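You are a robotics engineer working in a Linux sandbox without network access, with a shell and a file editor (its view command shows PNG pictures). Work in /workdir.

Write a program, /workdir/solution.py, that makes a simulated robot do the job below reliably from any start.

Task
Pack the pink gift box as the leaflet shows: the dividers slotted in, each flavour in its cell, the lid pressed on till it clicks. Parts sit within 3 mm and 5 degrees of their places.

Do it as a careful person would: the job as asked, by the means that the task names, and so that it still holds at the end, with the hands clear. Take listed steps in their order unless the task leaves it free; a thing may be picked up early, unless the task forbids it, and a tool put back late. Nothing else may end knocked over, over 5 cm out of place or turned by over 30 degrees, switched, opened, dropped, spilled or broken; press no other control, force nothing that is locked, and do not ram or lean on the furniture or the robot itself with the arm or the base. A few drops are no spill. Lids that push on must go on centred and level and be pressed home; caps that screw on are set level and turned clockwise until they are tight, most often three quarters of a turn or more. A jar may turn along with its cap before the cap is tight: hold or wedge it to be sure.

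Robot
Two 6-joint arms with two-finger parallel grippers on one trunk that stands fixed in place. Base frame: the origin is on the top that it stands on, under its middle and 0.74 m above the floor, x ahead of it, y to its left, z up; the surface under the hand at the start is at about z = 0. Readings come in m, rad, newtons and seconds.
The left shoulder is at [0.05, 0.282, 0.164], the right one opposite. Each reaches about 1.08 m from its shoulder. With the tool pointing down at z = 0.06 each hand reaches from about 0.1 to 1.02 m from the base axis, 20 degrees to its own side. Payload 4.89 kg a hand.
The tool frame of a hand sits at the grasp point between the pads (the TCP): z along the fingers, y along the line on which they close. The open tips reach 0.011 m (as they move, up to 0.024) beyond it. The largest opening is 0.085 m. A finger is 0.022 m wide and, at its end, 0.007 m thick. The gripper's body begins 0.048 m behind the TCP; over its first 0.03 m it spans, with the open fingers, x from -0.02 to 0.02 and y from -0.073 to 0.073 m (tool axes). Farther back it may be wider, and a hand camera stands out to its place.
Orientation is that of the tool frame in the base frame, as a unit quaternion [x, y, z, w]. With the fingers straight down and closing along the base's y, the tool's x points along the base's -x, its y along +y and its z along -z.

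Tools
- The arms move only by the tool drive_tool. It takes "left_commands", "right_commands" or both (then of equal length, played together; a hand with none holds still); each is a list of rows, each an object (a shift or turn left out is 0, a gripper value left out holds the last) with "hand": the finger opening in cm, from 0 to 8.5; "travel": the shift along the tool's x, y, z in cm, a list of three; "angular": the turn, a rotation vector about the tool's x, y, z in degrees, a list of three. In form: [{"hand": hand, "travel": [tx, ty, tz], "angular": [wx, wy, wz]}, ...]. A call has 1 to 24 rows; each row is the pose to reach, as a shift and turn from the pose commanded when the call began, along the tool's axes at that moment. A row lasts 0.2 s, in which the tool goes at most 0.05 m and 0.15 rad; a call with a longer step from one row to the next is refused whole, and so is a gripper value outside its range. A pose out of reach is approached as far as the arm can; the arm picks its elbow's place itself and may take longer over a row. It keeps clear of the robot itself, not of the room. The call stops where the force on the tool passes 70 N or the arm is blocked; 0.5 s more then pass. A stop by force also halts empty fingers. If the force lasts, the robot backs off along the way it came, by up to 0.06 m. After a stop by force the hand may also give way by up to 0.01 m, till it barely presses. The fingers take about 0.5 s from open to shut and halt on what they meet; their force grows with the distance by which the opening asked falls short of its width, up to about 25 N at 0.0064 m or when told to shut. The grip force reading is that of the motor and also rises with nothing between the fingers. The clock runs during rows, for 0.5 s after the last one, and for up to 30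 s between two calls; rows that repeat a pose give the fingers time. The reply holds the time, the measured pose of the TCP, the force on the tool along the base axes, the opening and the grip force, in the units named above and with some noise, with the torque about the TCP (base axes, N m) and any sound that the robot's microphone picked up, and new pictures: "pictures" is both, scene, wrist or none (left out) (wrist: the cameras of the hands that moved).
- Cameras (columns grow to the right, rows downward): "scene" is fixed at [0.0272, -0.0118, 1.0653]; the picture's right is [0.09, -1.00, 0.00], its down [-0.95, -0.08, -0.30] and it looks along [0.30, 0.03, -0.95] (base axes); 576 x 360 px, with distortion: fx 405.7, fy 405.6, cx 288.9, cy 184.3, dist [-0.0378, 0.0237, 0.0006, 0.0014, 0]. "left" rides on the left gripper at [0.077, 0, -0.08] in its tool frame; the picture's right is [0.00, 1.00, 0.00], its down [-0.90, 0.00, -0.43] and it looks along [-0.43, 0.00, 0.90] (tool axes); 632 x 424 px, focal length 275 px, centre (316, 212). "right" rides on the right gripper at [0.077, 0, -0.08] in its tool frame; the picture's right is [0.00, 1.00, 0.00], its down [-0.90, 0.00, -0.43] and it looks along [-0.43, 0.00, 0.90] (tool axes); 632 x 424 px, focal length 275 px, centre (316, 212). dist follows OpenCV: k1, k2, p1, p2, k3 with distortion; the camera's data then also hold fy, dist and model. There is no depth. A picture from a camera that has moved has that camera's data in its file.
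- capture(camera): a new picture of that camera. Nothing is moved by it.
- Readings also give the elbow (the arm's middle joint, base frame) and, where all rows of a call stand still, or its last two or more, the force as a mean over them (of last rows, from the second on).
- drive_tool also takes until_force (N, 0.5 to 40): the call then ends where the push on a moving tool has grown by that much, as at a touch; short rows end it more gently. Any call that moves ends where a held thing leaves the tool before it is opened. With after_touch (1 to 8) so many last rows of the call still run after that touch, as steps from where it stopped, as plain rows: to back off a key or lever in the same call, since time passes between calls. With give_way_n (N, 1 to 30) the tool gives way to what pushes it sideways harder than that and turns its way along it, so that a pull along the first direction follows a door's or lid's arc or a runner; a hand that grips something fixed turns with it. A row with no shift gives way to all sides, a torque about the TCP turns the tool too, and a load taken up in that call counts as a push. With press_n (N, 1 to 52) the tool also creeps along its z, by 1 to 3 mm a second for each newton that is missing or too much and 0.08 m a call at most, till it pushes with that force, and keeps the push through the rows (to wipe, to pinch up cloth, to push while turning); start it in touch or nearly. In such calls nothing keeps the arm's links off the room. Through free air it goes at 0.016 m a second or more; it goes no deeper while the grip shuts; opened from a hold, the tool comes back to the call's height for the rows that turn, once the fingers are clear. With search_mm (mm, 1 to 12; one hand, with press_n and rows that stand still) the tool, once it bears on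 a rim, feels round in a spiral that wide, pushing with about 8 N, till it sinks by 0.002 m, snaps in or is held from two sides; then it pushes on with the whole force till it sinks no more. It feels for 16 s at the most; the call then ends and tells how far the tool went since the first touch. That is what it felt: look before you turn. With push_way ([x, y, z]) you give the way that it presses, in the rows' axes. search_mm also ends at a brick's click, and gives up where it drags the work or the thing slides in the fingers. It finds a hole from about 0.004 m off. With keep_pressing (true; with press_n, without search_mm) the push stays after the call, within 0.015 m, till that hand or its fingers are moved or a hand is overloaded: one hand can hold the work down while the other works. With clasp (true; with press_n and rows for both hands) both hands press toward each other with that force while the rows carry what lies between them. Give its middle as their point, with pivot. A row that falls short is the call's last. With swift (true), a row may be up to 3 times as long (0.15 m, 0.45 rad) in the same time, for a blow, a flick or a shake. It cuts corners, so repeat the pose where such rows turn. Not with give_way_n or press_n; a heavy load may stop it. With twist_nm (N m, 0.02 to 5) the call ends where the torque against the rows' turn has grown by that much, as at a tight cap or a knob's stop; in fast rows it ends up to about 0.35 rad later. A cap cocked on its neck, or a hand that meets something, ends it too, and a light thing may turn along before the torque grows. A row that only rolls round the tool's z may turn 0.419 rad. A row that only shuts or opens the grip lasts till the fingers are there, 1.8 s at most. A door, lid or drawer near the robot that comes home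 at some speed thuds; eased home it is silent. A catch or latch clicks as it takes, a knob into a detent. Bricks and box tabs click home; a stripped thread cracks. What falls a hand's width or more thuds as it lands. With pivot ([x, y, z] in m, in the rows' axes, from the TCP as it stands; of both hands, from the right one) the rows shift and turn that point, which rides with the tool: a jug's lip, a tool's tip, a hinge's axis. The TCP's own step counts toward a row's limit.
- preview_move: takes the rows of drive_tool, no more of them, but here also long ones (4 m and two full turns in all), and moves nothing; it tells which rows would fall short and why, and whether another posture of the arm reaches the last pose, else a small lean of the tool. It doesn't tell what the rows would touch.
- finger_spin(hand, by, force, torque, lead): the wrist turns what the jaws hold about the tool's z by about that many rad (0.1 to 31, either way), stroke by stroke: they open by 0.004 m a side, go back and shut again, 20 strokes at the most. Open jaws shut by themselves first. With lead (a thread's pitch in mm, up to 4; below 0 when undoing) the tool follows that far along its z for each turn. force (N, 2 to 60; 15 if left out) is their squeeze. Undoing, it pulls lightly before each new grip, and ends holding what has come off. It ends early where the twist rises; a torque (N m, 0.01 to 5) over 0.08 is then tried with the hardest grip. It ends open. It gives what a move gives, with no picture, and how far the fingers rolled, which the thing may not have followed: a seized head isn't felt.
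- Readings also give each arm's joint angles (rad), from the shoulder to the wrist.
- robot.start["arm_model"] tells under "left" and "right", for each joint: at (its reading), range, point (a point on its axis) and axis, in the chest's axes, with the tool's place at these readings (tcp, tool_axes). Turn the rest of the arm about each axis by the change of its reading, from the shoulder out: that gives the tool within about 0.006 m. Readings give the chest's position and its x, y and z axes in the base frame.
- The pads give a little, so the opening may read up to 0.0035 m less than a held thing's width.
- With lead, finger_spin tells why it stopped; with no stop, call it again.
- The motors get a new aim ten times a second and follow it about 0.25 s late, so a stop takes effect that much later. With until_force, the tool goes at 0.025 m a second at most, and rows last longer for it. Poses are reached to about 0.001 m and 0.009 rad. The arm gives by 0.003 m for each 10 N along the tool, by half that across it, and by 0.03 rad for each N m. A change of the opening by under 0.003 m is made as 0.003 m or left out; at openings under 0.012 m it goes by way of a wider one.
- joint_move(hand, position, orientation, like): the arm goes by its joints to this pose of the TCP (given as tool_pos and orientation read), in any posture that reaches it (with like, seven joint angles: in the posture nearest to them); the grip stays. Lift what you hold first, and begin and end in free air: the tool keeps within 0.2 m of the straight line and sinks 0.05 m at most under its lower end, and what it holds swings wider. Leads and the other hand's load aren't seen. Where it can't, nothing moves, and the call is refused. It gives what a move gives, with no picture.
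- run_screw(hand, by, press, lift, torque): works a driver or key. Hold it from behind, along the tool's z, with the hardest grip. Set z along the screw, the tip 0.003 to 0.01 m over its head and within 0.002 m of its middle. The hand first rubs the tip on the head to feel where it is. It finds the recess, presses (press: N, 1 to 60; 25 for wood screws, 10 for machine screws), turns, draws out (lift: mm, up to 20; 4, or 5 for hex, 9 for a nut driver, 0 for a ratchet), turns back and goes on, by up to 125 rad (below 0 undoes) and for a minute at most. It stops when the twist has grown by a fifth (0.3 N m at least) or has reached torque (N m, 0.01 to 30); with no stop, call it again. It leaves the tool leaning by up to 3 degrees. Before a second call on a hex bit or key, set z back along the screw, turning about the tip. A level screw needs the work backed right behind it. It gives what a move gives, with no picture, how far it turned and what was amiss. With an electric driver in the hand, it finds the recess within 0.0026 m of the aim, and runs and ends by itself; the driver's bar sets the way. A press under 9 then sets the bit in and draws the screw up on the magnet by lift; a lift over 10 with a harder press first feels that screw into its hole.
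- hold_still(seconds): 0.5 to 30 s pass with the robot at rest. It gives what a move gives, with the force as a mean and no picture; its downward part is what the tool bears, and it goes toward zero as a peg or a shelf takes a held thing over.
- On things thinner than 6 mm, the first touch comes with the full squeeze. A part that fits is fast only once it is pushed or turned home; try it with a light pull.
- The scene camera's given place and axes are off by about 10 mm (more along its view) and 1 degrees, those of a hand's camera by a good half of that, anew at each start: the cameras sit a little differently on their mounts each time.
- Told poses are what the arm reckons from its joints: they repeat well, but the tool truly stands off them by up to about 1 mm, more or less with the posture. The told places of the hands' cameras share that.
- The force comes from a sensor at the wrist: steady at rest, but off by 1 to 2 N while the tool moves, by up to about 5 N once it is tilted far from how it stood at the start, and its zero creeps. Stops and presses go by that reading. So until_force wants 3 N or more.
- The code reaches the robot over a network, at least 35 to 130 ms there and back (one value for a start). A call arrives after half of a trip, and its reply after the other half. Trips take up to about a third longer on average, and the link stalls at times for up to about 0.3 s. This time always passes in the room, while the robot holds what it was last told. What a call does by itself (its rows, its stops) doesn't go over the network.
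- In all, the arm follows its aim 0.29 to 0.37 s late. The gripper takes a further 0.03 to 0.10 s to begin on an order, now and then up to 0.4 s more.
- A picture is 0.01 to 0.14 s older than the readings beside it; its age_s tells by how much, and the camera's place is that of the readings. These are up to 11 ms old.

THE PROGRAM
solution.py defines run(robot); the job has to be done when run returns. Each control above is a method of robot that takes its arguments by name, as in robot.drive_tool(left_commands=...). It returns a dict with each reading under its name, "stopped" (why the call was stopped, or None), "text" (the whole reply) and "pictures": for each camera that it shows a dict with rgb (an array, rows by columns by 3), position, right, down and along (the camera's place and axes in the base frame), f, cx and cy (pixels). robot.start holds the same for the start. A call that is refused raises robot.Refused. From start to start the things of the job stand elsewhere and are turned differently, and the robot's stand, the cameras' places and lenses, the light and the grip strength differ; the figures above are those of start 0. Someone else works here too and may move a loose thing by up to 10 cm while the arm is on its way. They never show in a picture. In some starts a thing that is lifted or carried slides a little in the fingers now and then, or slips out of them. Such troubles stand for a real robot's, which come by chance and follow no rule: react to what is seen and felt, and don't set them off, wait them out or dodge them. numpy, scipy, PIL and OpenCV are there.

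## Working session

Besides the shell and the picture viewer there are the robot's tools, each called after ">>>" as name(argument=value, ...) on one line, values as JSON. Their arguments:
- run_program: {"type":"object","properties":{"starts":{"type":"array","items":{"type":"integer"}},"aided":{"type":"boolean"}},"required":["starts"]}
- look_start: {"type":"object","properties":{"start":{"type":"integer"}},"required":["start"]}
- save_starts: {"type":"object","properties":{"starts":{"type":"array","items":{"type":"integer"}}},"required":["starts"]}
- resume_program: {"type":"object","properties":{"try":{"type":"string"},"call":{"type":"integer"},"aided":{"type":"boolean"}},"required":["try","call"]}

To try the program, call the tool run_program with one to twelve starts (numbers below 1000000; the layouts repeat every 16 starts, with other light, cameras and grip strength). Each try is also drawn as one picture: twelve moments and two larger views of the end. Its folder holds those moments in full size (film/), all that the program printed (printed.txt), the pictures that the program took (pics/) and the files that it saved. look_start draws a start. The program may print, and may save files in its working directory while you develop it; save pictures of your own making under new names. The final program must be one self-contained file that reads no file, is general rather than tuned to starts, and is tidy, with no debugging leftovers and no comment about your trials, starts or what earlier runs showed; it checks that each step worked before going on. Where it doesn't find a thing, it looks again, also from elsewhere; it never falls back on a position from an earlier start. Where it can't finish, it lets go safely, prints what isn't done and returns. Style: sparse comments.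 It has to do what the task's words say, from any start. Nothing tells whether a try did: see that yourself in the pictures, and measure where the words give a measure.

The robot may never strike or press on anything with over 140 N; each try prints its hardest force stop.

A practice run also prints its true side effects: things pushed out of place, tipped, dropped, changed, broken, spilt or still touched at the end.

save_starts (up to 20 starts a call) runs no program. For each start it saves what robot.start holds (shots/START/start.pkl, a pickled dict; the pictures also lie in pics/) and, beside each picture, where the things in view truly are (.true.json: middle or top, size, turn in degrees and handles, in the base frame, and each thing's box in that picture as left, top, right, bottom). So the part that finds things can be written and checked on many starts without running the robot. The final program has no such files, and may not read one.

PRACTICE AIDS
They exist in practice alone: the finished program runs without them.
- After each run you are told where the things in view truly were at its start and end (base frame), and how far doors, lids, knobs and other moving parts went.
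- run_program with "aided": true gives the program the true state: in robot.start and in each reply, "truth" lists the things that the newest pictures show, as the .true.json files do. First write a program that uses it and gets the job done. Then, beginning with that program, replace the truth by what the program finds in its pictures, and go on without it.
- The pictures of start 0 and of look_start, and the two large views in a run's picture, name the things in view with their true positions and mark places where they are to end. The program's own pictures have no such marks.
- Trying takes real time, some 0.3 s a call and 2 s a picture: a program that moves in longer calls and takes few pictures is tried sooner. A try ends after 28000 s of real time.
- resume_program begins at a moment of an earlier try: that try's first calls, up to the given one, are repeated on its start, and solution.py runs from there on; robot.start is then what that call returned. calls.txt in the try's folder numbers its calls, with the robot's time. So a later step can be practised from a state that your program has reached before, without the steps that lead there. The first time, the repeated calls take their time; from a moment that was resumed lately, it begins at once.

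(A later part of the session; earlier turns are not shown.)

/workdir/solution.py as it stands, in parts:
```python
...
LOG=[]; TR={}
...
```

View /workdir/pics/c.png

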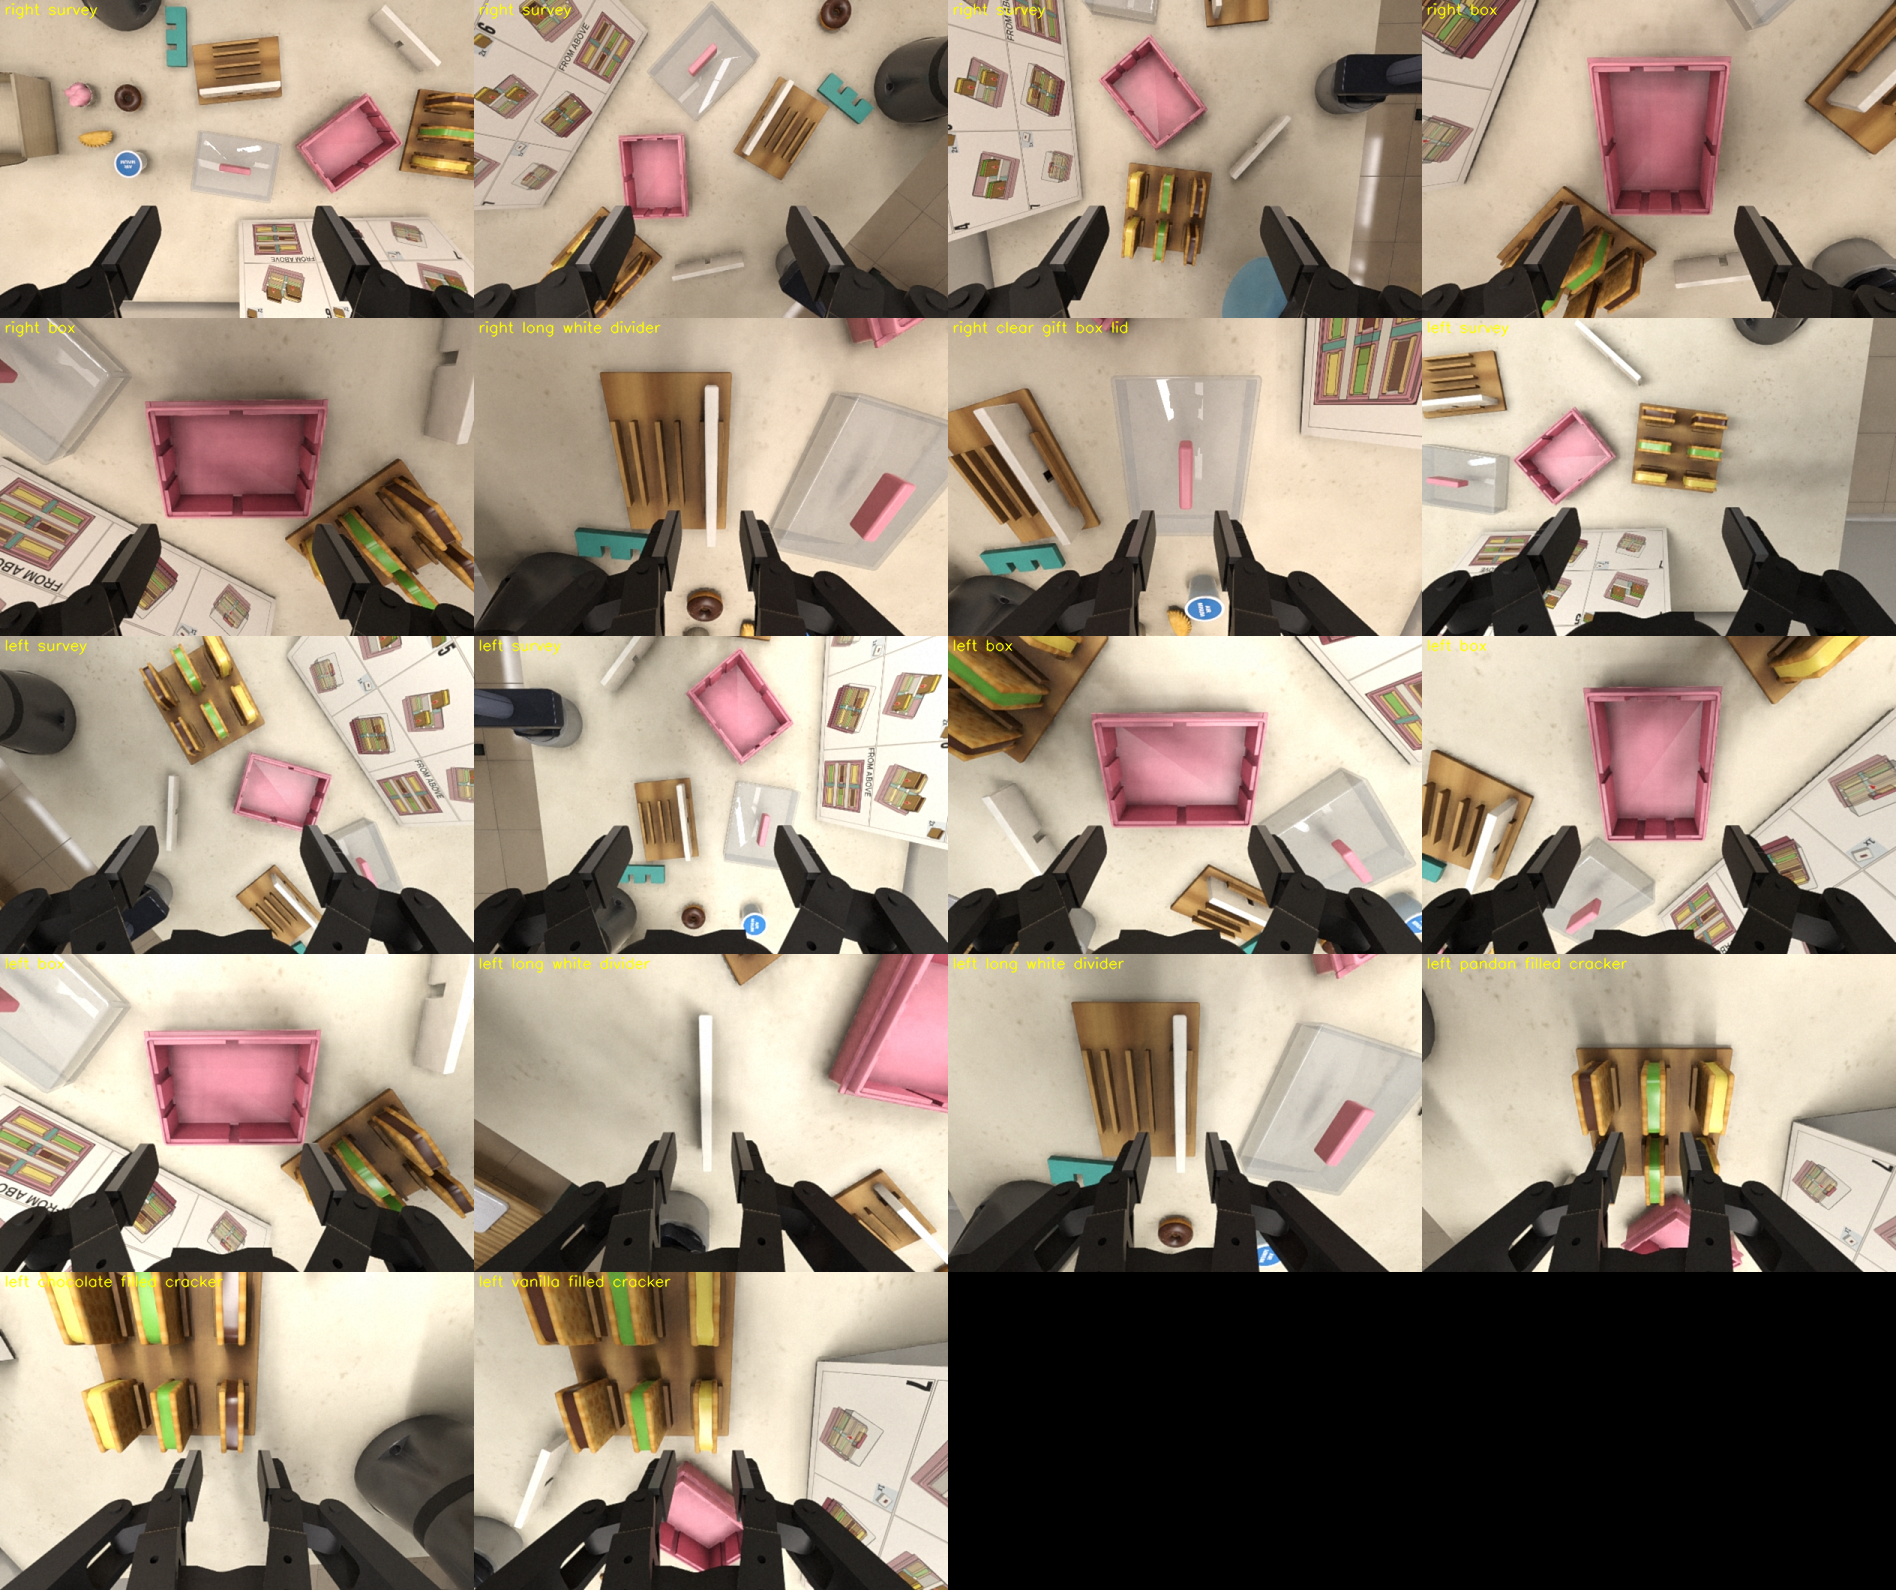

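>>> run_program(starts=[0,2,3,4,5,6,7,8,9,10,11,12], aided=true)

```text
start 0: the program ran to its end; ended at 138 s after 101 calls; force stops 0; side effects: none; picture: runs/006_start0/film.png
truly, at the start (base frame, m): pink gift box middle [0.387, 0.015, 0.023], turned -106.0 degrees; short teal divider middle [0.17, -0.327, 0.02], turned 115.0 degrees; long white divider middle [0.275, -0.245, 0.028], turned -90.0 degrees; long white divider middle [0.144, -0.017, 0.02], turned -38.0 degrees; pandan filled cracker middle [0.295, 0.279, 0.039], turned -84.0 degrees; vanilla filled cracker middle [0.352, 0.285, 0.039], turned -84.0 degrees; chocolate filled cracker middle [0.237, 0.274, 0.039], turned -84.0 degrees; pandan filled cracker middle [0.304, 0.184, 0.039], turned -84.0 degrees; vanilla filled cracker middle [0.362, 0.189, 0.039], turned -84.0 degrees; chocolate filled cracker middle [0.246, 0.178, 0.039], turned -84.0 degrees; clear gift box lid middle [0.459, -0.288, 0.032], turned 65.0 degrees; gift box leaflet middle [0.61, 0.053, 0.133], turned -91.0 degrees; cracker rack middle [0.299, 0.231, 0.012], turned -84.0 degrees; divider rack middle [0.275, -0.245, 0.01], turned -90.0 degrees
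truly, at the end (base frame, m): pink gift box middle [0.387, 0.015, 0.023], turned -106.0 degrees; short teal divider middle [0.17, -0.327, 0.02], turned 115.0 degrees; long white divider middle [0.275, -0.245, 0.028], turned -90.0 degrees; long white divider middle [0.144, -0.017, 0.02], turned -38.0 degrees; pandan filled cracker middle [0.295, 0.279, 0.039], turned -84.0 degrees; vanilla filled cracker middle [0.352, 0.285, 0.039], turned -84.0 degrees; chocolate filled cracker middle [0.237, 0.274, 0.039], turned -84.0 degrees; pandan filled cracker middle [0.304, 0.184, 0.039], turned -84.0 degrees; vanilla filled cracker middle [0.362, 0.189, 0.039], turned -84.0 degrees; chocolate filled cracker middle [0.246, 0.178, 0.039], turned -84.0 degrees; clear gift box lid middle [0.459, -0.288, 0.032], turned 65.0 degrees; cracker rack middle [0.299, 0.231, 0.012], turned -84.0 degrees; gift box leaflet middle [0.61, 0.053, 0.133], turned -91.0 degrees
truly, parts that move: snack box left lid wing turns from 90 (shut) to 0 (open) degrees: 0 at the start, 0 to 0 on the way, 0 at the end

start 2: the program ran to its end; ended at 121 s after 101 calls; force stops 0; side effects: none; picture: runs/006_start2/film.png
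truly, at the start (base frame, m): pink gift box middle [0.265, -0.103, 0.023], turned 69.0 degrees; long white divider middle [0.419, -0.198, 0.02], turned -64.0 degrees; long white divider middle [0.297, -0.33, 0.028], turned -95.0 degrees; pandan filled cracker middle [0.392, 0.161, 0.039], turned -98.0 degrees; vanilla filled cracker middle [0.45, 0.153, 0.039], turned -98.0 degrees; chocolate filled cracker middle [0.335, 0.168, 0.039], turned -98.0 degrees; pandan filled cracker middle [0.38, 0.065, 0.039], turned -98.0 degrees; vanilla filled cracker middle [0.437, 0.058, 0.039], turned -98.0 degrees; chocolate filled cracker middle [0.322, 0.073, 0.039], turned -98.0 degrees; clear gift box lid middle [0.495, -0.411, 0.032], turned 16.0 degrees; cracker rack middle [0.386, 0.113, 0.012], turned -98.0 degrees; gift box leaflet middle [0.619, -0.098, 0.133], turned -89.0 degrees; drink middle [0.395, -0.565, 0.02], turned -90.0 degrees; snack box left lid wing middle [0.379, -0.715, 0.146], turned to 0.0 degrees (shut 90.0, open 0.0)
truly, at the end (base frame, m): pink gift box middle [0.265, -0.103, 0.023], turned 69.0 degrees; short teal divider middle [0.106, -0.19, 0.02], turned 165.0 degrees; long white divider middle [0.419, -0.198, 0.02], turned -64.0 degrees; long white divider middle [0.297, -0.33, 0.028], turned -95.0 degrees; pandan filled cracker middle [0.392, 0.161, 0.039], turned -98.0 degrees; vanilla filled cracker middle [0.45, 0.153, 0.039], turned -98.0 degrees; chocolate filled cracker middle [0.335, 0.168, 0.039], turned -98.0 degrees; pandan filled cracker middle [0.38, 0.065, 0.039], turned -98.0 degrees; vanilla filled cracker middle [0.437, 0.058, 0.039], turned -98.0 degrees; chocolate filled cracker middle [0.322, 0.073, 0.039], turned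 -98.0 degrees; clear gift box lid middle [0.495, -0.411, 0.032], turned 16.0 degrees; cracker rack middle [0.386, 0.113, 0.012], turned -98.0 degrees; gift box leaflet middle [0.619, -0.098, 0.133], turned -89.0 degrees; divider rack middle [0.257, -0.326, 0.01], turned -95.0 degrees
truly, parts that move: snack box left lid wing turns from 90 (shut) to 0 (open) degrees: 0 at the start, 0 to 0 on the way, 0 at the end; snack box lid turns from 90 (shut) to 0 (open) degrees: 0 at the start, 0 to 0 on the way, 0 at the end; snack box tuck flap turns from 90 (shut) to 0 (open) degrees: 0 at the start, 0 to 0 on the way, 0 at the end

start 3: the program ran to its end; ended at 115 s after 100 calls; force stops 0; side effects: none; picture: runs/006_start3/film.png
truly, at the start (base frame, m): pink gift box middle [0.282, 0.068, 0.023], turned 5.0 degrees; short teal divider middle [0.364, -0.072, 0.02], turned 151.0 degrees; long white divider middle [0.095, 0.086, 0.02], turned -75.0 degrees; long white divider middle [0.043, -0.18, 0.02], turned -58.0 degrees; pandan filled cracker middle [0.295, 0.31, 0.039], turned -94.0 degrees; vanilla filled cracker middle [0.353, 0.306, 0.039], turned -94.0 degrees; chocolate filled cracker middle [0.237, 0.315, 0.039], turned -94.0 degrees; pandan filled cracker middle [0.288, 0.215, 0.039], turned -94.0 degrees; vanilla filled cracker middle [0.346, 0.211, 0.039], turned -94.0 degrees; chocolate filled cracker middle [0.23, 0.219, 0.039], turned -94.0 degrees; clear gift box lid middle [0.452, -0.279, 0.032], turned -169.0 degrees; gift box leaflet middle [0.574, 0.03, 0.133], turned -90.0 degrees; cracker rack middle [0.291, 0.263, 0.012], turned -94.0 degrees
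truly, at the end (base frame, m): pink gift box middle [0.282, 0.068, 0.023], turned 5.0 degrees; short teal divider middle [0.364, -0.072, 0.02], turned 151.0 degrees; long white divider middle [0.095, 0.086, 0.02], turned -75.0 degrees; long white divider middle [0.043, -0.18, 0.02], turned -58.0 degrees; pandan filled cracker middle [0.295, 0.31, 0.039], turned -94.0 degrees; vanilla filled cracker middle [0.353, 0.306, 0.039], turned -94.0 degrees; chocolate filled cracker middle [0.237, 0.315, 0.039], turned -94.0 degrees; pandan filled cracker middle [0.288, 0.215, 0.039], turned -94.0 degrees; vanilla filled cracker middle [0.346, 0.211, 0.039], turned -94.0 degrees; chocolate filled cracker middle [0.23, 0.219, 0.039], turned -94.0 degrees; clear gift box lid middle [0.452, -0.279, 0.032], turned -169.0 degrees; cracker rack middle [0.291, 0.263, 0.012], turned -94.0 degrees; gift box leaflet middle [0.574, 0.03, 0.133], turned -90.0 degrees; divider rack middle [0.225, -0.195, 0.01], turned -90.0 degrees
truly, parts that move: snack box left lid wing turns from 90 (shut) to 0 (open) degrees: 0 at the start, 0 to 0 on the way, 0 at the end; snack box left wall top turns from 90 (shut) to 0 (open) degrees: 90 at the start, 90 to 90 on the way, 90 at the end; snack box right lid wing turns from 90 (shut) to 0 (open) degrees: 0 at the start, 0 to 0 on the way, 0 at the end; snack box tuck flap turns from 90 (shut) to 0 (open) degrees: 0 at the start, 0 to 0 on the way, 0 at the end; snack box right wall top turns from 90 (shut) to 0 (open) degrees: 90 at the start, 90 to 90 on the way, 90 at the end

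start 4: the program ran to its end; ended at 111 s after 94 calls; force stops 0; side effects: none; picture: runs/006_start4/film.png
truly, at the start (base frame, m): pink gift box middle [0.179, -0.05, 0.023], turned 180.0 degrees; short teal divider middle [0.449, 0.003, 0.02], turned -42.0 degrees; long white divider middle [0.069, -0.229, 0.02], turned 112.0 degrees; long white divider middle [0.324, -0.063, 0.02], turned 59.0 degrees; pandan filled cracker middle [0.278, 0.228, 0.039], turned -56.0 degrees; vanilla filled cracker middle [0.326, 0.261, 0.039], turned -56.0 degrees; chocolate filled cracker middle [0.23, 0.196, 0.039], turned -56.0 degrees; pandan filled cracker middle [0.332, 0.149, 0.039], turned -56.0 degrees; vanilla filled cracker middle [0.38, 0.182, 0.039], turned -56.0 degrees; chocolate filled cracker middle [0.284, 0.116, 0.039], turned -56.0 degrees; clear gift box lid middle [0.419, -0.32, 0.032], turned 88.0 degrees; gift box leaflet middle [0.609, -0.09, 0.133], turned -90.0 degrees; drink middle [0.395, -0.515, 0.02], turned -90.0 degrees; cracker rack middle [0.305, 0.189, 0.012], turned -56.0 degrees; divider rack middle [0.275, -0.295, 0.01], turned -90.0 degrees; snack box left lid wing middle [0.379, -0.665, 0.146], turned to 0.0 degrees (shut 90.0, open 0.0)
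truly, at the end (base frame, m): pink gift box middle [0.179, -0.05, 0.023], turned 180.0 degrees; short teal divider middle [0.449, 0.003, 0.02], turned -42.0 degrees; long white divider middle [0.069, -0.229, 0.02], turned 112.0 degrees; long white divider middle [0.324, -0.063, 0.02], turned 59.0 degrees; pandan filled cracker middle [0.278, 0.228, 0.039], turned -56.0 degrees; vanilla filled cracker middle [0.326, 0.261, 0.039], turned -56.0 degrees; chocolate filled cracker middle [0.23, 0.196, 0.039], turned -56.0 degrees; pandan filled cracker middle [0.332, 0.149, 0.039], turned -56.0 degrees; vanilla filled cracker middle [0.38, 0.182, 0.039], turned -56.0 degrees; chocolate filled cracker middle [0.284, 0.116, 0.039], turned -56.0 degrees; clear gift box lid middle [0.419, -0.32, 0.032], turned 88.0 degrees; cracker rack middle [0.305, 0.189, 0.012], turned -56.0 degrees; gift box leaflet middle [0.609, -0.09, 0.133], turned -90.0 degrees
truly, parts that move: snack box left lid wing turns from 90 (shut) to 0 (open) degrees: 0 at the start, 0 to 0 on the way, 0 at the end; snack box tuck flap turns from 90 (shut) to 0 (open) degrees: 0 at the start, 0 to 0 on the way, 0 at the end; snack box right lid wing turns from 90 (shut) to 0 (open) degrees: 0 at the start, 0 to 0 on the way, 0 at the end; snack box right wall top turns from 90 (shut) to 0 (open) degrees: 90 at the start, 90 to 90 on the way, 90 at the end

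start 5: the program ran to its end; ended at 139 s after 101 calls; force stops 0; side effects: none; picture: runs/006_start5/film.png
truly, at the start (base frame, m): pink gift box middle [0.41, 0.016, 0.023], turned 117.0 degrees; short teal divider middle [0.182, 0.037, 0.02], turned 27.0 degrees; long white divider middle [0.286, -0.235, 0.028], turned -95.0 degrees; long white divider middle [0.098, -0.095, 0.02], turned 103.0 degrees; pandan filled cracker middle [0.217, 0.284, 0.039], turned -97.0 degrees; vanilla filled cracker middle [0.274, 0.277, 0.039], turned -97.0 degrees; chocolate filled cracker middle [0.159, 0.291, 0.039], turned -97.0 degrees; pandan filled cracker middle [0.205, 0.189, 0.039], turned -97.0 degrees; vanilla filled cracker middle [0.263, 0.182, 0.039], turned -97.0 degrees; chocolate filled cracker middle [0.148, 0.196, 0.039], turned -97.0 degrees; clear gift box lid middle [0.436, -0.219, 0.032], turned -92.0 degrees; gift box leaflet middle [0.616, 0.068, 0.133], turned -90.0 degrees; divider rack middle [0.286, -0.235, 0.01], turned -95.0 degrees; drink middle [0.395, -0.415, 0.02], turned -90.0 degrees
truly, at the end (base frame, m): pink gift box middle [0.41, 0.016, 0.023], turned 117.0 degrees; short teal divider middle [0.182, 0.037, 0.02], turned 27.0 degrees; long white divider middle [0.286, -0.235, 0.028], turned -95.0 degrees; long white divider middle [0.098, -0.095, 0.02], turned 103.0 degrees; pandan filled cracker middle [0.217, 0.284, 0.039], turned -97.0 degrees; vanilla filled cracker middle [0.274, 0.277, 0.039], turned -97.0 degrees; chocolate filled cracker middle [0.159, 0.291, 0.039], turned -97.0 degrees; pandan filled cracker middle [0.205, 0.189, 0.039], turned -97.0 degrees; vanilla filled cracker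 middle [0.263, 0.182, 0.039], turned -97.0 degrees; chocolate filled cracker middle [0.148, 0.196, 0.039], turned -97.0 degrees; clear gift box lid middle [0.436, -0.219, 0.032], turned -92.0 degrees; cracker rack middle [0.211, 0.236, 0.012], turned -97.0 degrees; gift box leaflet middle [0.616, 0.068, 0.133], turned -90.0 degrees; divider rack middle [0.286, -0.235, 0.01], turned -95.0 degrees
truly, parts that move: snack box left lid wing turns from 90 (shut) to 0 (open) degrees: 0 at the start, 0 to 0 on the way, 0 at the end

start 6: the program ran to its end; ended at 118 s after 99 calls; force stops 0; side effects: none; picture: runs/006_start6/film.png
truly, at the start (base frame, m): pink gift box middle [0.339, -0.036, 0.023], turned -7.0 degrees; long white divider middle [0.378, -0.165, 0.02], turned 164.0 degrees; long white divider middle [0.13, -0.187, 0.02], turned 39.0 degrees; pandan filled cracker middle [0.26, 0.22, 0.039], turned -73.0 degrees; vanilla filled cracker middle [0.316, 0.237, 0.039], turned -73.0 degrees; chocolate filled cracker middle [0.205, 0.203, 0.039], turned -73.0 degrees; pandan filled cracker middle [0.288, 0.128, 0.039], turned -73.0 degrees; vanilla filled cracker middle [0.344, 0.145, 0.039], turned -73.0 degrees; chocolate filled cracker middle [0.233, 0.112, 0.039], turned -73.0 degrees; clear gift box lid middle [0.499, -0.345, 0.032], turned 100.0 degrees; gift box leaflet middle [0.584, -0.021, 0.133], turned -94.0 degrees; cracker rack middle [0.274, 0.174, 0.012], turned -73.0 degrees; divider rack middle [0.275, -0.295, 0.01], turned -90.0 degrees; drink middle [0.395, -0.515, 0.02], turned -90.0 degrees
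truly, at the end (base frame, m): pink gift box middle [0.339, -0.036, 0.023], turned -7.0 degrees; short teal divider middle [0.121, -0.053, 0.02], turned -112.0 degrees; long white divider middle [0.378, -0.165, 0.02], turned 164.0 degrees; long white divider middle [0.13, -0.187, 0.02], turned 39.0 degrees; pandan filled cracker middle [0.26, 0.22, 0.039], turned -73.0 degrees; vanilla filled cracker middle [0.316, 0.237, 0.039], turned -73.0 degrees; chocolate filled cracker middle [0.205, 0.203, 0.039], turned -73.0 degrees; pandan filled cracker middle [0.288, 0.128, 0.039], turned -73.0 degrees; vanilla filled cracker middle [0.344, 0.145, 0.039], turned -73.0 degrees; chocolate filled cracker middle [0.233, 0.112, 0.039], turned -73.0 degrees; cracker rack middle [0.274, 0.174, 0.012], turned -73.0 degrees; gift box leaflet middle [0.584, -0.021, 0.133], turned -94.0 degrees

start 7: the program ran to its end; ended at 116 s after 92 calls; force stops 0; side effects: none; picture: runs/006_start7/film.png
truly, at the start (base frame, m): pink gift box middle [0.202, -0.082, 0.023], turned -62.0 degrees; short teal divider middle [0.091, -0.252, 0.02], turned -146.0 degrees; long white divider middle [0.389, -0.147, 0.02], turned -165.0 degrees; long white divider middle [0.334, -0.299, 0.028], turned -92.0 degrees; pandan filled cracker middle [0.286, 0.233, 0.039], turned -64.0 degrees; vanilla filled cracker middle [0.338, 0.259, 0.039], turned -64.0 degrees; chocolate filled cracker middle [0.234, 0.208, 0.039], turned -64.0 degrees; pandan filled cracker middle [0.329, 0.147, 0.039], turned -64.0 degrees; vanilla filled cracker middle [0.381, 0.173, 0.039], turned -64.0 degrees; chocolate filled cracker middle [0.277, 0.122, 0.039], turned -64.0 degrees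; clear gift box lid middle [0.435, -0.295, 0.032], turned -90.0 degrees; cracker rack middle [0.307, 0.19, 0.012], turned -64.0 degrees; gift box leaflet middle [0.61, -0.058, 0.133], turned -90.0 degrees; drink middle [0.395, -0.515, 0.02], turned -90.0 degrees
truly, at the end (base frame, m): pink gift box middle [0.202, -0.082, 0.023], turned -62.0 degrees; short teal divider middle [0.091, -0.252, 0.02], turned -146.0 degrees; long white divider middle [0.389, -0.147, 0.02], turned -165.0 degrees; long white divider middle [0.334, -0.299, 0.028], turned -92.0 degrees; pandan filled cracker middle [0.286, 0.233, 0.039], turned -64.0 degrees; vanilla filled cracker middle [0.338, 0.259, 0.039], turned -64.0 degrees; chocolate filled cracker middle [0.234, 0.208, 0.039], turned -64.0 degrees; pandan filled cracker middle [0.329, 0.147, 0.039], turned -64.0 degrees; vanilla filled cracker middle [0.381, 0.173, 0.039], turned -64.0 degrees; chocolate filled cracker middle [0.277, 0.122, 0.039], turned -64.0 degrees; clear gift box lid middle [0.435, -0.295, 0.032], turned -90.0 degrees; cracker rack middle [0.307, 0.19, 0.012], turned -64.0 degrees; gift box leaflet middle [0.61, -0.058, 0.133], turned -90.0 degrees
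truly, parts that move: snack box tuck flap turns from 90 (shut) to 0 (open) degrees: 0 at the start, 0 to 0 on the way, 0 at the end

start 8: the program ran to its end; ended at 125 s after 103 calls; force stops 0; side effects: none; picture: runs/006_start8/film.png
truly, at the start (base frame, m): pink gift box middle [0.416, 0.01, 0.023], turned -8.0 degrees; short teal divider middle [0.191, 0.035, 0.02], turned -65.0 degrees; long white divider middle [0.28, -0.03, 0.02], turned -78.0 degrees; pandan filled cracker middle [0.236, 0.276, 0.039], turned -67.0 degrees; vanilla filled cracker middle [0.29, 0.299, 0.039], turned -67.0 degrees; chocolate filled cracker middle [0.183, 0.254, 0.039], turned -67.0 degrees; pandan filled cracker middle [0.274, 0.188, 0.039], turned -67.0 degrees; vanilla filled cracker middle [0.327, 0.211, 0.039], turned -67.0 degrees; chocolate filled cracker middle [0.22, 0.165, 0.039], turned -67.0 degrees; clear gift box lid middle [0.43, -0.27, 0.032], turned -83.0 degrees; gift box leaflet middle [0.624, -0.02, 0.133], turned -90.0 degrees
truly, at the end (base frame, m): pink gift box middle [0.416, 0.01, 0.023], turned -8.0 degrees; short teal divider middle [0.191, 0.035, 0.02], turned -65.0 degrees; long white divider middle [0.28, -0.03, 0.02], turned -78.0 degrees; long white divider middle [0.194, -0.121, 0.025], turned -77.0 degrees; pandan filled cracker middle [0.236, 0.276, 0.039], turned -67.0 degrees; vanilla filled cracker middle [0.29, 0.299, 0.039], turned -67.0 degrees; chocolate filled cracker middle [0.183, 0.254, 0.039], turned -67.0 degrees; pandan filled cracker middle [0.274, 0.188, 0.039], turned -67.0 degrees; vanilla filled cracker middle [0.327, 0.211, 0.039], turned -67.0 degrees; chocolate filled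 cracker middle [0.22, 0.165, 0.039], turned -67.0 degrees; clear gift box lid middle [0.43, -0.27, 0.032], turned -83.0 degrees; cracker rack middle [0.255, 0.232, 0.012], turned -67.0 degrees; gift box leaflet middle [0.624, -0.02, 0.133], turned -90.0 degrees
truly, parts that move: snack box left lid wing turns from 90 (shut) to 0 (open) degrees: 0 at the start, 0 to 0 on the way, 0 at the end; snack box tuck flap turns from 90 (shut) to 0 (open) degrees: 0 at the start, 0 to 0 on the way, 0 at the end; snack box right lid wing turns from 90 (shut) to 0 (open) degrees: 0 at the start, 0 to 0 on the way, 0 at the end; snack box right wall top turns from 90 (shut) to 0 (open) degrees: 90 at the start, 90 to 90 on the way, 90 at the end

start 9: the program ran to its end; ended at 119 s after 94 calls; force stops 0; side effects: none; picture: runs/006_start9/film.png
truly, at the start (base frame, m): pink gift box middle [0.244, -0.001, 0.023], turned 54.0 degrees; long white divider middle [0.302, -0.145, 0.02], turned 167.0 degrees; long white divider middle [0.437, -0.127, 0.02], turned -59.0 degrees; pandan filled cracker middle [0.242, 0.271, 0.039], turned -86.0 degrees; vanilla filled cracker middle [0.3, 0.275, 0.039], turned -86.0 degrees; chocolate filled cracker middle [0.184, 0.267, 0.039], turned -86.0 degrees; pandan filled cracker middle [0.249, 0.175, 0.039], turned -86.0 degrees; vanilla filled cracker middle [0.307, 0.179, 0.039], turned -86.0 degrees; chocolate filled cracker middle [0.191, 0.171, 0.039], turned -86.0 degrees; clear gift box lid middle [0.519, -0.323, 0.032], turned -2.0 degrees; gift box leaflet middle [0.601, 0.011, 0.133], turned -89.0 degrees; divider rack middle [0.275, -0.245, 0.01], turned -90.0 degrees; drink middle [0.395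, -0.465, 0.02], turned -90.0 degrees
truly, at the end (base frame, m): pink gift box middle [0.244, -0.001, 0.023], turned 54.0 degrees; short teal divider middle [0.129, -0.25, 0.02], turned 144.0 degrees; long white divider middle [0.302, -0.145, 0.02], turned 167.0 degrees; long white divider middle [0.437, -0.127, 0.02], turned -59.0 degrees; pandan filled cracker middle [0.242, 0.271, 0.039], turned -86.0 degrees; vanilla filled cracker middle [0.3, 0.275, 0.039], turned -86.0 degrees; chocolate filled cracker middle [0.184, 0.267, 0.039], turned -86.0 degrees; pandan filled cracker middle [0.249, 0.175, 0.039], turned -86.0 degrees; vanilla filled cracker middle [0.307, 0.179, 0.039], turned -86.0 degrees; chocolate filled cracker middle [0.191, 0.171, 0.039], turned -86.0 degrees; clear gift box lid middle [0.519, -0.323, 0.032], turned -2.0 degrees; cracker rack middle [0.245, 0.223, 0.012], turned -86.0 degrees; gift box leaflet middle [0.601, 0.011, 0.133], turned -89.0 degrees; divider rack middle [0.275, -0.245, 0.01], turned -90.0 degrees
truly, parts that move: snack box left lid wing turns from 90 (shut) to 0 (open) degrees: 0 at the start, 0 to 0 on the way, 0 at the end; snack box tuck flap turns from 90 (shut) to 0 (open) degrees: 0 at the start, 0 to 0 on the way, 0 at the end; snack box left outer wall turns from 90 (shut) to 0 (open) degrees: 89.6 at the start, 89.6 to 89.6 on the way, 89.6 at the end

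start 10: the program ran to its end; ended at 116 s after 92 calls; force stops 0; side effects: none; picture: runs/006_start10/film.png
truly, at the start (base frame, m): pink gift box middle [0.119, 0.159, 0.023], turned 109.0 degrees; short teal divider middle [0.107, -0.051, 0.02], turned -142.0 degrees; long white divider middle [0.303, 0.15, 0.02], turned 157.0 degrees; long white divider middle [0.434, 0.147, 0.02], turned -117.0 degrees; pandan filled cracker middle [0.411, 0.424, 0.039], turned -96.0 degrees; vanilla filled cracker middle [0.469, 0.418, 0.039], turned -96.0 degrees; chocolate filled cracker middle [0.354, 0.431, 0.039], turned -96.0 degrees; pandan filled cracker middle [0.401, 0.329, 0.039], turned -96.0 degrees; vanilla filled cracker middle [0.458, 0.323, 0.039], turned -96.0 degrees; chocolate filled cracker middle [0.343, 0.335, 0.039], turned -96.0 degrees; clear gift box lid middle [0.426, -0.045, 0.032], turned 93.0 degrees; gift box leaflet middle [0.614, 0.174, 0.133], turned -90.0 degrees; cracker rack middle [0.406, 0.377, 0.012], turned -96.0 degrees; divider rack middle [0.275, -0.045, 0.01], turned -90.0 degrees; drink middle [0.395, -0.265, 0.02], turned -90.0 degrees
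truly, at the end (base frame, m): pink gift box middle [0.119, 0.159, 0.023], turned 109.0 degrees; short teal divider middle [0.107, -0.051, 0.02], turned -142.0 degrees; long white divider middle [0.303, 0.15, 0.02], turned 157.0 degrees; long white divider middle [0.434, 0.147, 0.02], turned -117.0 degrees; pandan filled cracker middle [0.411, 0.424, 0.039], turned -96.0 degrees; vanilla filled cracker middle [0.469, 0.418, 0.039], turned -96.0 degrees; chocolate filled cracker middle [0.354, 0.431, 0.039], turned -96.0 degrees; pandan filled cracker middle [0.401, 0.329, 0.039], turned -96.0 degrees; vanilla filled cracker middle [0.458, 0.323, 0.039], turned -96.0 degrees; chocolate filled cracker middle [0.343, 0.335, 0.039], turned -96.0 degrees; clear gift box lid middle [0.426, -0.045, 0.032], turned 93.0 degrees; cracker rack middle [0.406, 0.377, 0.012], turned -96.0 degrees; gift box leaflet middle [0.614, 0.174, 0.133], turned -90.0 degrees; divider rack middle [0.275, -0.045, 0.01], turned -90.0 degrees
truly, parts that move: snack box left lid wing turns from 90 (shut) to 0 (open) degrees: 0 at the start, 0 to 0 on the way, 0 at the end; snack box tuck flap turns from 90 (shut) to 0 (open) degrees: 0 at the start, 0 to 0 on the way, 0 at the end

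start 11: the program ran to its end; ended at 107 s after 96 calls; force stops 0; side effects: none; picture: runs/006_start11/film.png
truly, at the start (base frame, m): pink gift box middle [0.369, 0.019, 0.023], turned 173.0 degrees; short teal divider middle [0.193, -0.057, 0.02], turned 83.0 degrees; long white divider middle [0.425, -0.124, 0.02], turned 157.0 degrees; long white divider middle [0.094, -0.145, 0.02], turned -100.0 degrees; pandan filled cracker middle [0.299, 0.281, 0.039], turned -69.0 degrees; vanilla filled cracker middle [0.353, 0.301, 0.039], turned -69.0 degrees; chocolate filled cracker middle [0.245, 0.26, 0.039], turned -69.0 degrees; pandan filled cracker middle [0.333, 0.191, 0.039], turned -69.0 degrees; vanilla filled cracker middle [0.387, 0.211, 0.039], turned -69.0 degrees; chocolate filled cracker middle [0.279, 0.17, 0.039], turned -69.0 degrees; clear gift box lid middle [0.512, -0.34, 0.032], turned -11.0 degrees; gift box leaflet middle [0.62, -0.033, 0.133], turned -89.0 degrees; cracker rack middle [0.316, 0.236, 0.012], turned -69.0 degrees; divider rack middle [0.275, -0.245, 0.01], turned -90.0 degrees; drink middle [0.395, -0.465, 0.02], turned -90.0 degrees
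truly, at the end (base frame, m): pink gift box middle [0.369, 0.019, 0.023], turned 173.0 degrees; short teal divider middle [0.193, -0.057, 0.02], turned 83.0 degrees; long white divider middle [0.425, -0.124, 0.02], turned 157.0 degrees; long white divider middle [0.094, -0.145, 0.02], turned -100.0 degrees; pandan filled cracker middle [0.299, 0.281, 0.039], turned -69.0 degrees; vanilla filled cracker middle [0.353, 0.301, 0.039], turned -69.0 degrees; chocolate filled cracker middle [0.245, 0.26, 0.039], turned -69.0 degrees; pandan filled cracker middle [0.333, 0.191, 0.039], turned -69.0 degrees; vanilla filled cracker middle [0.387, 0.211, 0.039], turned -69.0 degrees; chocolate filled cracker middle [0.279, 0.17, 0.039], turned -69.0 degrees; clear gift box lid middle [0.512, -0.34, 0.032], turned -11.0 degrees; cracker rack middle [0.316, 0.236, 0.012], turned -69.0 degrees; gift box leaflet middle [0.62, -0.033, 0.133], turned -89.0 degrees

start 12: the program ran to its end; ended at 128 s after 99 calls; force stops 0; side effects: none; picture: runs/006_start12/film.png
truly, at the start (base frame, m): pink gift box middle [0.316, 0.074, 0.023], turned 90.0 degrees; short teal divider middle [0.11, 0.039, 0.02], turned 175.0 degrees; long white divider middle [0.076, -0.167, 0.02], turned -37.0 degrees; long white divider middle [0.218, 0.08, 0.02], turned -81.0 degrees; pandan filled cracker middle [0.216, 0.338, 0.039], turned -75.0 degrees; vanilla filled cracker middle [0.272, 0.353, 0.039], turned -75.0 degrees; pandan filled cracker middle [0.241, 0.245, 0.039], turned -75.0 degrees; vanilla filled cracker middle [0.297, 0.26, 0.039], turned -75.0 degrees; chocolate filled cracker middle [0.185, 0.23, 0.039], turned -75.0 degrees; clear gift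 box lid middle [0.491, -0.295, 0.032], turned 162.0 degrees; gift box leaflet middle [0.539, 0.061, 0.133], turned -90.0 degrees; cracker rack middle [0.228, 0.291, 0.012], turned -75.0 degrees
truly, at the end (base frame, m): pink gift box middle [0.316, 0.074, 0.023], turned 90.0 degrees; short teal divider middle [0.11, 0.039, 0.02], turned 175.0 degrees; long white divider middle [0.076, -0.167, 0.02], turned -37.0 degrees; long white divider middle [0.218, 0.08, 0.02], turned -81.0 degrees; pandan filled cracker middle [0.216, 0.338, 0.039], turned -75.0 degrees; vanilla filled cracker middle [0.272, 0.353, 0.039], turned -75.0 degrees; chocolate filled cracker middle [0.16, 0.323, 0.039], turned -75.0 degrees; pandan filled cracker middle [0.241, 0.245, 0.039], turned -75.0 degrees; vanilla filled cracker middle [0.297, 0.26, 0.039], turned -75.0 degrees; chocolate filled cracker middle [0.185, 0.23, 0.039], turned -75.0 degrees; clear gift box lid middle [0.491, -0.295, 0.032], turned 162.0 degrees; cracker rack middle [0.228, 0.291, 0.012], turned -75.0 degrees; gift box leaflet middle [0.539, 0.061, 0.133], turned -90.0 degrees
truly, parts that move: snack box left lid wing turns from 90 (shut) to 0 (open) degrees: 0 at the start, 0 to 0 on the way, 0 at the end; snack box left wall top turns from 90 (shut) to 0 (open) degrees: 90 at the start, 90 to 90 on the way, 90 at the end; snack box left outer wall turns from 90 (shut) to 0 (open) degrees: 89.6 at the start, 89.6 to 89.6 on the way, 89.6 at the end; snack box lid turns from 90 (shut) to 0 (open) degrees: 0 at the start, 0 to 0 on the way, 0 at the end; snack box right lid wing turns from 90 (shut) to 0 (open) degrees: 0 at the start, 0 to 0 on the way, 0 at the end; snack box tuck flap turns from 90 (shut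) to 0 (open) degrees: 0 at the start, 0 to 0 on the way, 0 at the end; snack box right wall top turns from 90 (shut) to 0 (open) degrees: 90 at the start, 90 to 90 on the way, 90 at the end
```

>>> run_program(starts=[14,15,17,29], aided=true)

```text
start 14: the program ran to its end; ended at 108 s after 98 calls; force stops 0; side effects: none; picture: runs/007_start14/film.png
truly, at the start (base frame, m): pink gift box middle [0.341, -0.042, 0.023], turned -163.0 degrees; long white divider middle [0.129, -0.143, 0.02], turned 75.0 degrees; pandan filled cracker middle [0.285, 0.29, 0.039], turned -82.0 degrees; vanilla filled cracker middle [0.343, 0.297, 0.039], turned -82.0 degrees; chocolate filled cracker middle [0.228, 0.282, 0.039], turned -82.0 degrees; pandan filled cracker middle [0.298, 0.195, 0.039], turned -82.0 degrees; vanilla filled cracker middle [0.355, 0.202, 0.039], turned -82.0 degrees; chocolate filled cracker middle [0.24, 0.187, 0.039], turned -82.0 degrees; clear gift box lid middle [0.445, -0.253, 0.032], turned -95.0 degrees; gift box leaflet middle [0.624, -0.02, 0.133], turned -90.0 degrees
truly, at the end (base frame, m): pink gift box middle [0.341, -0.042, 0.023], turned -163.0 degrees; short teal divider middle [0.194, -0.078, 0.02], turned 82.0 degrees; long white divider middle [0.129, -0.143, 0.02], turned 75.0 degrees; long white divider middle [0.284, -0.195, 0.027], turned -31.0 degrees; pandan filled cracker middle [0.285, 0.29, 0.039], turned -82.0 degrees; vanilla filled cracker middle [0.343, 0.297, 0.039], turned -82.0 degrees; chocolate filled cracker middle [0.228, 0.282, 0.039], turned -82.0 degrees; pandan filled cracker middle [0.298, 0.195, 0.039], turned -82.0 degrees; vanilla filled cracker middle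 [0.355, 0.202, 0.039], turned -82.0 degrees; chocolate filled cracker middle [0.24, 0.187, 0.039], turned -82.0 degrees; cracker rack middle [0.291, 0.242, 0.012], turned -82.0 degrees; gift box leaflet middle [0.624, -0.02, 0.133], turned -90.0 degrees
truly, parts that move: snack box left outer wall turns from 90 (shut) to 0 (open) degrees: 89.6 at the start, 89.6 to 89.6 on the way, 89.6 at the end

start 15: the program ran to its end; ended at 128 s after 99 calls; force stops 0; side effects: none; picture: runs/007_start15/film.png
truly, at the start (base frame, m): pink gift box middle [0.281, 0.006, 0.023], turned 83.0 degrees; short teal divider middle [0.141, -0.057, 0.02], turned 4.0 degrees; long white divider middle [0.075, -0.236, 0.02], turned -61.0 degrees; pandan filled cracker middle [0.303, 0.278, 0.039], turned -55.0 degrees; vanilla filled cracker middle [0.351, 0.311, 0.039], turned -55.0 degrees; chocolate filled cracker middle [0.255, 0.245, 0.039], turned -55.0 degrees; pandan filled cracker middle [0.358, 0.199, 0.039], turned -55.0 degrees; vanilla filled cracker middle [0.405, 0.232, 0.039], turned -55.0 degrees; chocolate filled cracker middle [0.31, 0.166, 0.039], turned -55.0 degrees; clear gift box lid middle [0.393, -0.189, 0.032], turned -93.0 degrees; gift box leaflet middle [0.574, 0.03, 0.133], turned -90.0 degrees; divider rack middle [0.239, -0.212, 0.01], turned -88.0 degrees; cracker rack middle [0.33, 0.239, 0.012], turned -55.0 degrees
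truly, at the end (base frame, m): pink gift box middle [0.281, 0.006, 0.023], turned 83.0 degrees; short teal divider middle [0.141, -0.057, 0.02], turned 4.0 degrees; long white divider middle [0.279, -0.211, 0.028], turned -88.0 degrees; pandan filled cracker middle [0.303, 0.278, 0.039], turned -55.0 degrees; vanilla filled cracker middle [0.351, 0.311, 0.039], turned -55.0 degrees; chocolate filled cracker middle [0.255, 0.245, 0.039], turned -55.0 degrees; pandan filled cracker middle [0.358, 0.199, 0.039], turned -55.0 degrees; vanilla filled cracker middle [0.405, 0.232, 0.039], turned -55.0 degrees; chocolate filled cracker middle [0.31, 0.166, 0.039], turned -55.0 degrees; clear gift box lid middle [0.393, -0.189, 0.032], turned -93.0 degrees; cracker rack middle [0.33, 0.239, 0.012], turned -55.0 degrees; gift box leaflet middle [0.574, 0.03, 0.133], turned -90.0 degrees
truly, parts that move: snack box left lid wing turns from 90 (shut) to 0 (open) degrees: 0 at the start, 0 to 0 on the way, 0 at the end; snack box left outer wall turns from 90 (shut) to 0 (open) degrees: 89.6 at the start, 89.6 to 89.6 on the way, 89.6 at the end; snack box right lid wing turns from 90 (shut) to 0 (open) degrees: 0 at the start, 0 to 0 on the way, 0 at the end; snack box right wall top turns from 90 (shut) to 0 (open) degrees: 90 at the start, 90 to 90 on the way, 90 at the end

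start 17: the program ran to its end; ended at 127 s after 100 calls; force stops 0; side effects: none; picture: runs/007_start17/film.png
truly, at the start (base frame, m): pink gift box middle [0.358, 0.017, 0.023], turned 128.0 degrees; short teal divider middle [0.149, -0.32, 0.005], turned -1.0 degrees; long white divider middle [0.161, 0.113, 0.02], turned -131.0 degrees; long white divider middle [0.252, -0.196, 0.028], turned -84.0 degrees; pandan filled cracker middle [0.348, 0.293, 0.039], turned -97.0 degrees; vanilla filled cracker middle [0.405, 0.285, 0.039], turned -97.0 degrees; chocolate filled cracker middle [0.29, 0.3, 0.039], turned -97.0 degrees; pandan filled cracker middle [0.336, 0.197, 0.039], turned -97.0 degrees; vanilla filled cracker middle [0.393, 0.19, 0.039], turned -97.0 degrees; chocolate filled cracker middle [0.278, 0.205, 0.039], turned -97.0 degrees; clear gift box lid middle [0.402, -0.205, 0.032], turned -99.0 degrees; gift box leaflet middle [0.617, 0.014, 0.133], turned -89.0 degrees; cracker rack middle [0.342, 0.245, 0.012], turned -97.0 degrees; divider rack middle [0.212, -0.2, 0.01], turned -84.0 degrees
truly, at the end (base frame, m): pink gift box middle [0.358, 0.017, 0.023], turned 128.0 degrees; short teal divider middle [0.149, -0.32, 0.005], turned -1.0 degrees; long white divider middle [0.161, 0.113, 0.02], turned -131.0 degrees; long white divider middle [0.252, -0.196, 0.028], turned -84.0 degrees; pandan filled cracker middle [0.348, 0.293, 0.039], turned -97.0 degrees; vanilla filled cracker middle [0.405, 0.285, 0.039], turned -97.0 degrees; chocolate filled cracker middle [0.29, 0.3, 0.039], turned -97.0 degrees; pandan filled cracker middle [0.336, 0.197, 0.039], turned -97.0 degrees; vanilla filled cracker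 middle [0.393, 0.19, 0.039], turned -97.0 degrees; chocolate filled cracker middle [0.278, 0.205, 0.039], turned -97.0 degrees; clear gift box lid middle [0.402, -0.205, 0.032], turned -99.0 degrees; cracker rack middle [0.342, 0.245, 0.012], turned -97.0 degrees; gift box leaflet middle [0.617, 0.014, 0.133], turned -89.0 degrees
truly, parts that move: snack box left lid wing turns from 90 (shut) to 0 (open) degrees: 0 at the start, 0 to 0 on the way, 0 at the end

start 29: the program ran to its end; ended at 119 s after 96 calls; force stops 0; side effects: none; picture: runs/007_start29/film.png
truly, at the start (base frame, m): pink gift box middle [0.136, -0.061, 0.023], turned -95.0 degrees; short teal divider middle [0.157, -0.269, 0.025], turned 25.0 degrees; long white divider middle [0.369, -0.135, 0.02], turned 156.0 degrees; long white divider middle [0.386, -0.021, 0.02], turned -130.0 degrees; pandan filled cracker middle [0.268, 0.208, 0.039], turned -97.0 degrees; vanilla filled cracker middle [0.326, 0.201, 0.039], turned -97.0 degrees; chocolate filled cracker middle [0.211, 0.215, 0.039], turned -97.0 degrees; pandan filled cracker middle [0.257, 0.113, 0.039], turned -97.0 degrees; vanilla filled cracker middle [0.314, 0.106, 0.039], turned -97.0 degrees; chocolate filled cracker middle [0.199, 0.12, 0.039], turned -97.0 degrees; clear gift box lid middle [0.425, -0.277, 0.032], turned -98.0 degrees; gift box leaflet middle [0.615, -0.103, 0.133], turned -89.0 degrees; divider rack middle [0.251, -0.292, 0.01], turned -75.0 degrees; drink middle [0.395, -0.515, 0.02], turned -90.0 degrees
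truly, at the end (base frame, m): pink gift box middle [0.136, -0.061, 0.023], turned -95.0 degrees; short teal divider middle [0.157, -0.269, 0.025], turned 25.0 degrees; long white divider middle [0.369, -0.135, 0.02], turned 156.0 degrees; long white divider middle [0.386, -0.021, 0.02], turned -130.0 degrees; pandan filled cracker middle [0.268, 0.208, 0.039], turned -97.0 degrees; vanilla filled cracker middle [0.326, 0.201, 0.039], turned -97.0 degrees; chocolate filled cracker middle [0.211, 0.215, 0.039], turned -97.0 degrees; pandan filled cracker middle [0.257, 0.113, 0.039], turned -97.0 degrees; vanilla filled cracker middle [0.314, 0.106, 0.039], turned -97.0 degrees; chocolate filled cracker middle [0.199, 0.12, 0.039], turned -97.0 degrees; clear gift box lid middle [0.425, -0.277, 0.032], turned -98.0 degrees; cracker rack middle [0.262, 0.161, 0.012], turned -97.0 degrees; gift box leaflet middle [0.615, -0.103, 0.133], turned -89.0 degrees; divider rack middle [0.251, -0.292, 0.01], turned -75.0 degrees
truly, parts that move: snack box left outer wall turns from 90 (shut) to 0 (open) degrees: 89.6 at the start, 89.6 to 89.6 on the way, 89.6 at the end
```

```bash
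cd /workdir
for d in runs/006_start* runs/007_start*; do echo == $d; grep -v "robot says True\|park True" $d/out.txt | cut -c1-200; done | sed 's/left hand would fall short: //; s/right hand would fall short: //; s/no clear posture reaches the last pose from here/NOPOST/' | uniq | head -90
```

```text
== runs/006_start0
right short teal divider [0.17, -0.327, 0.02] [-1.0, -1.0] no
left short teal divider [0.17, -0.327, 0.02] [-1.0, 0.016] PREVIEW row 24 (row 24: the arm would meet the other arm; short by 0.007 m and 0.052 rad; no clear posture reache
PREVIEW row 23, 24 (row 23: the arm would meet the other arm; short by 0.01 m and 0.0 rad; NOPOST; it does with the tool turned by
PREVIEW row 24 (row 24: the arm would meet the other arm; short by 0.03 m and 0.0 rad; NOPOST; it does with the tool turned by [-0
PREVIEW row 23, 24 (row 23: the arm would meet the other arm; short by 0.005 m and 0.0 rad; NOPOST; it does with the tool turned b
no
== runs/006_start10
right short teal divider [0.107, -0.051, 0.02] [-0.0, -0.0] no
left short teal divider [0.107, -0.051, 0.02] [-0.0, -0.0] no
== runs/006_start11
== runs/006_start12
left pandan filled cracker [0.216, 0.338, 0.039] [-0.011, -0.011] no
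== runs/006_start2
right short teal divider [0.106, -0.19, 0.02] [0.036, 0.036] PREVIEW row 1 (row 1: the arm would meet the robot's body; short by 0.004 m and 0.0 rad; no clear posture reac
robot says False
== runs/006_start3
left chocolate filled cracker [0.237, 0.315, 0.039] [0.031, 0.031] PREVIEW row 1 (row 1: the arm would meet the robot's body; short by 0.028 m and 0.0 rad; another posture 
robot says False
== runs/006_start4
right long white divider [0.069, -0.229, 0.02] [-1.0, -1.0] no
== runs/006_start5
left chocolate filled cracker [0.159, 0.291, 0.039] [-0.031, -0.031] no
== runs/006_start6
== runs/006_start7
right short teal divider [0.091, -0.252, 0.02] [-1.0, -1.0] no
box view 2 no
== runs/006_start8
== runs/006_start9
box view 2 no
right short teal divider [0.129, -0.25, 0.02] [-1.0, -1.0] no
left chocolate filled cracker [0.184, 0.267, 0.039] [0.019, 0.019] PREVIEW row 1 (row 1: the arm would meet the robot's body; short by 0.073 m and 0.0 rad; no clear posture
robot says False
== runs/007_start14
== runs/007_start15
right long white divider [0.075, -0.236, 0.02] [-1.0, -1.0] no
== runs/007_start17
box view 1 no
right short teal divider [0.149, -0.32, 0.005] [-1.0, -1.0] no
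left short teal divider [0.149, -0.32, 0.005] [0.009, 0.009] PREVIEW row 24 (row 24: the arm would meet the other arm; short by 0.007 m and 0.052 rad; no clear posture reac
PREVIEW row 22, 23, 24 (row 22: the arm would meet the other arm; short by 0.012 m and 0.017 rad; NOPOST; it does with the tool tu
PREVIEW row 23, 24 (row 23: the arm would meet the other arm; short by 0.023 m and 0.017 rad; NOPOST; it does with the tool turned
PREVIEW row 22, 23, 24 (row 22: the arm would meet the other arm; short by 0.004 m and 0.0 rad; NOPOST; it does with the tool turn
PREVIEW row 23, 24 (row 23: the arm would meet the other arm; short by 0.027 m and 0.0 rad; NOPOST; it does with the tool turned b
no
== runs/007_start29
right short teal divider [0.157, -0.269, 0.025] [-1.0, -1.0] no
```

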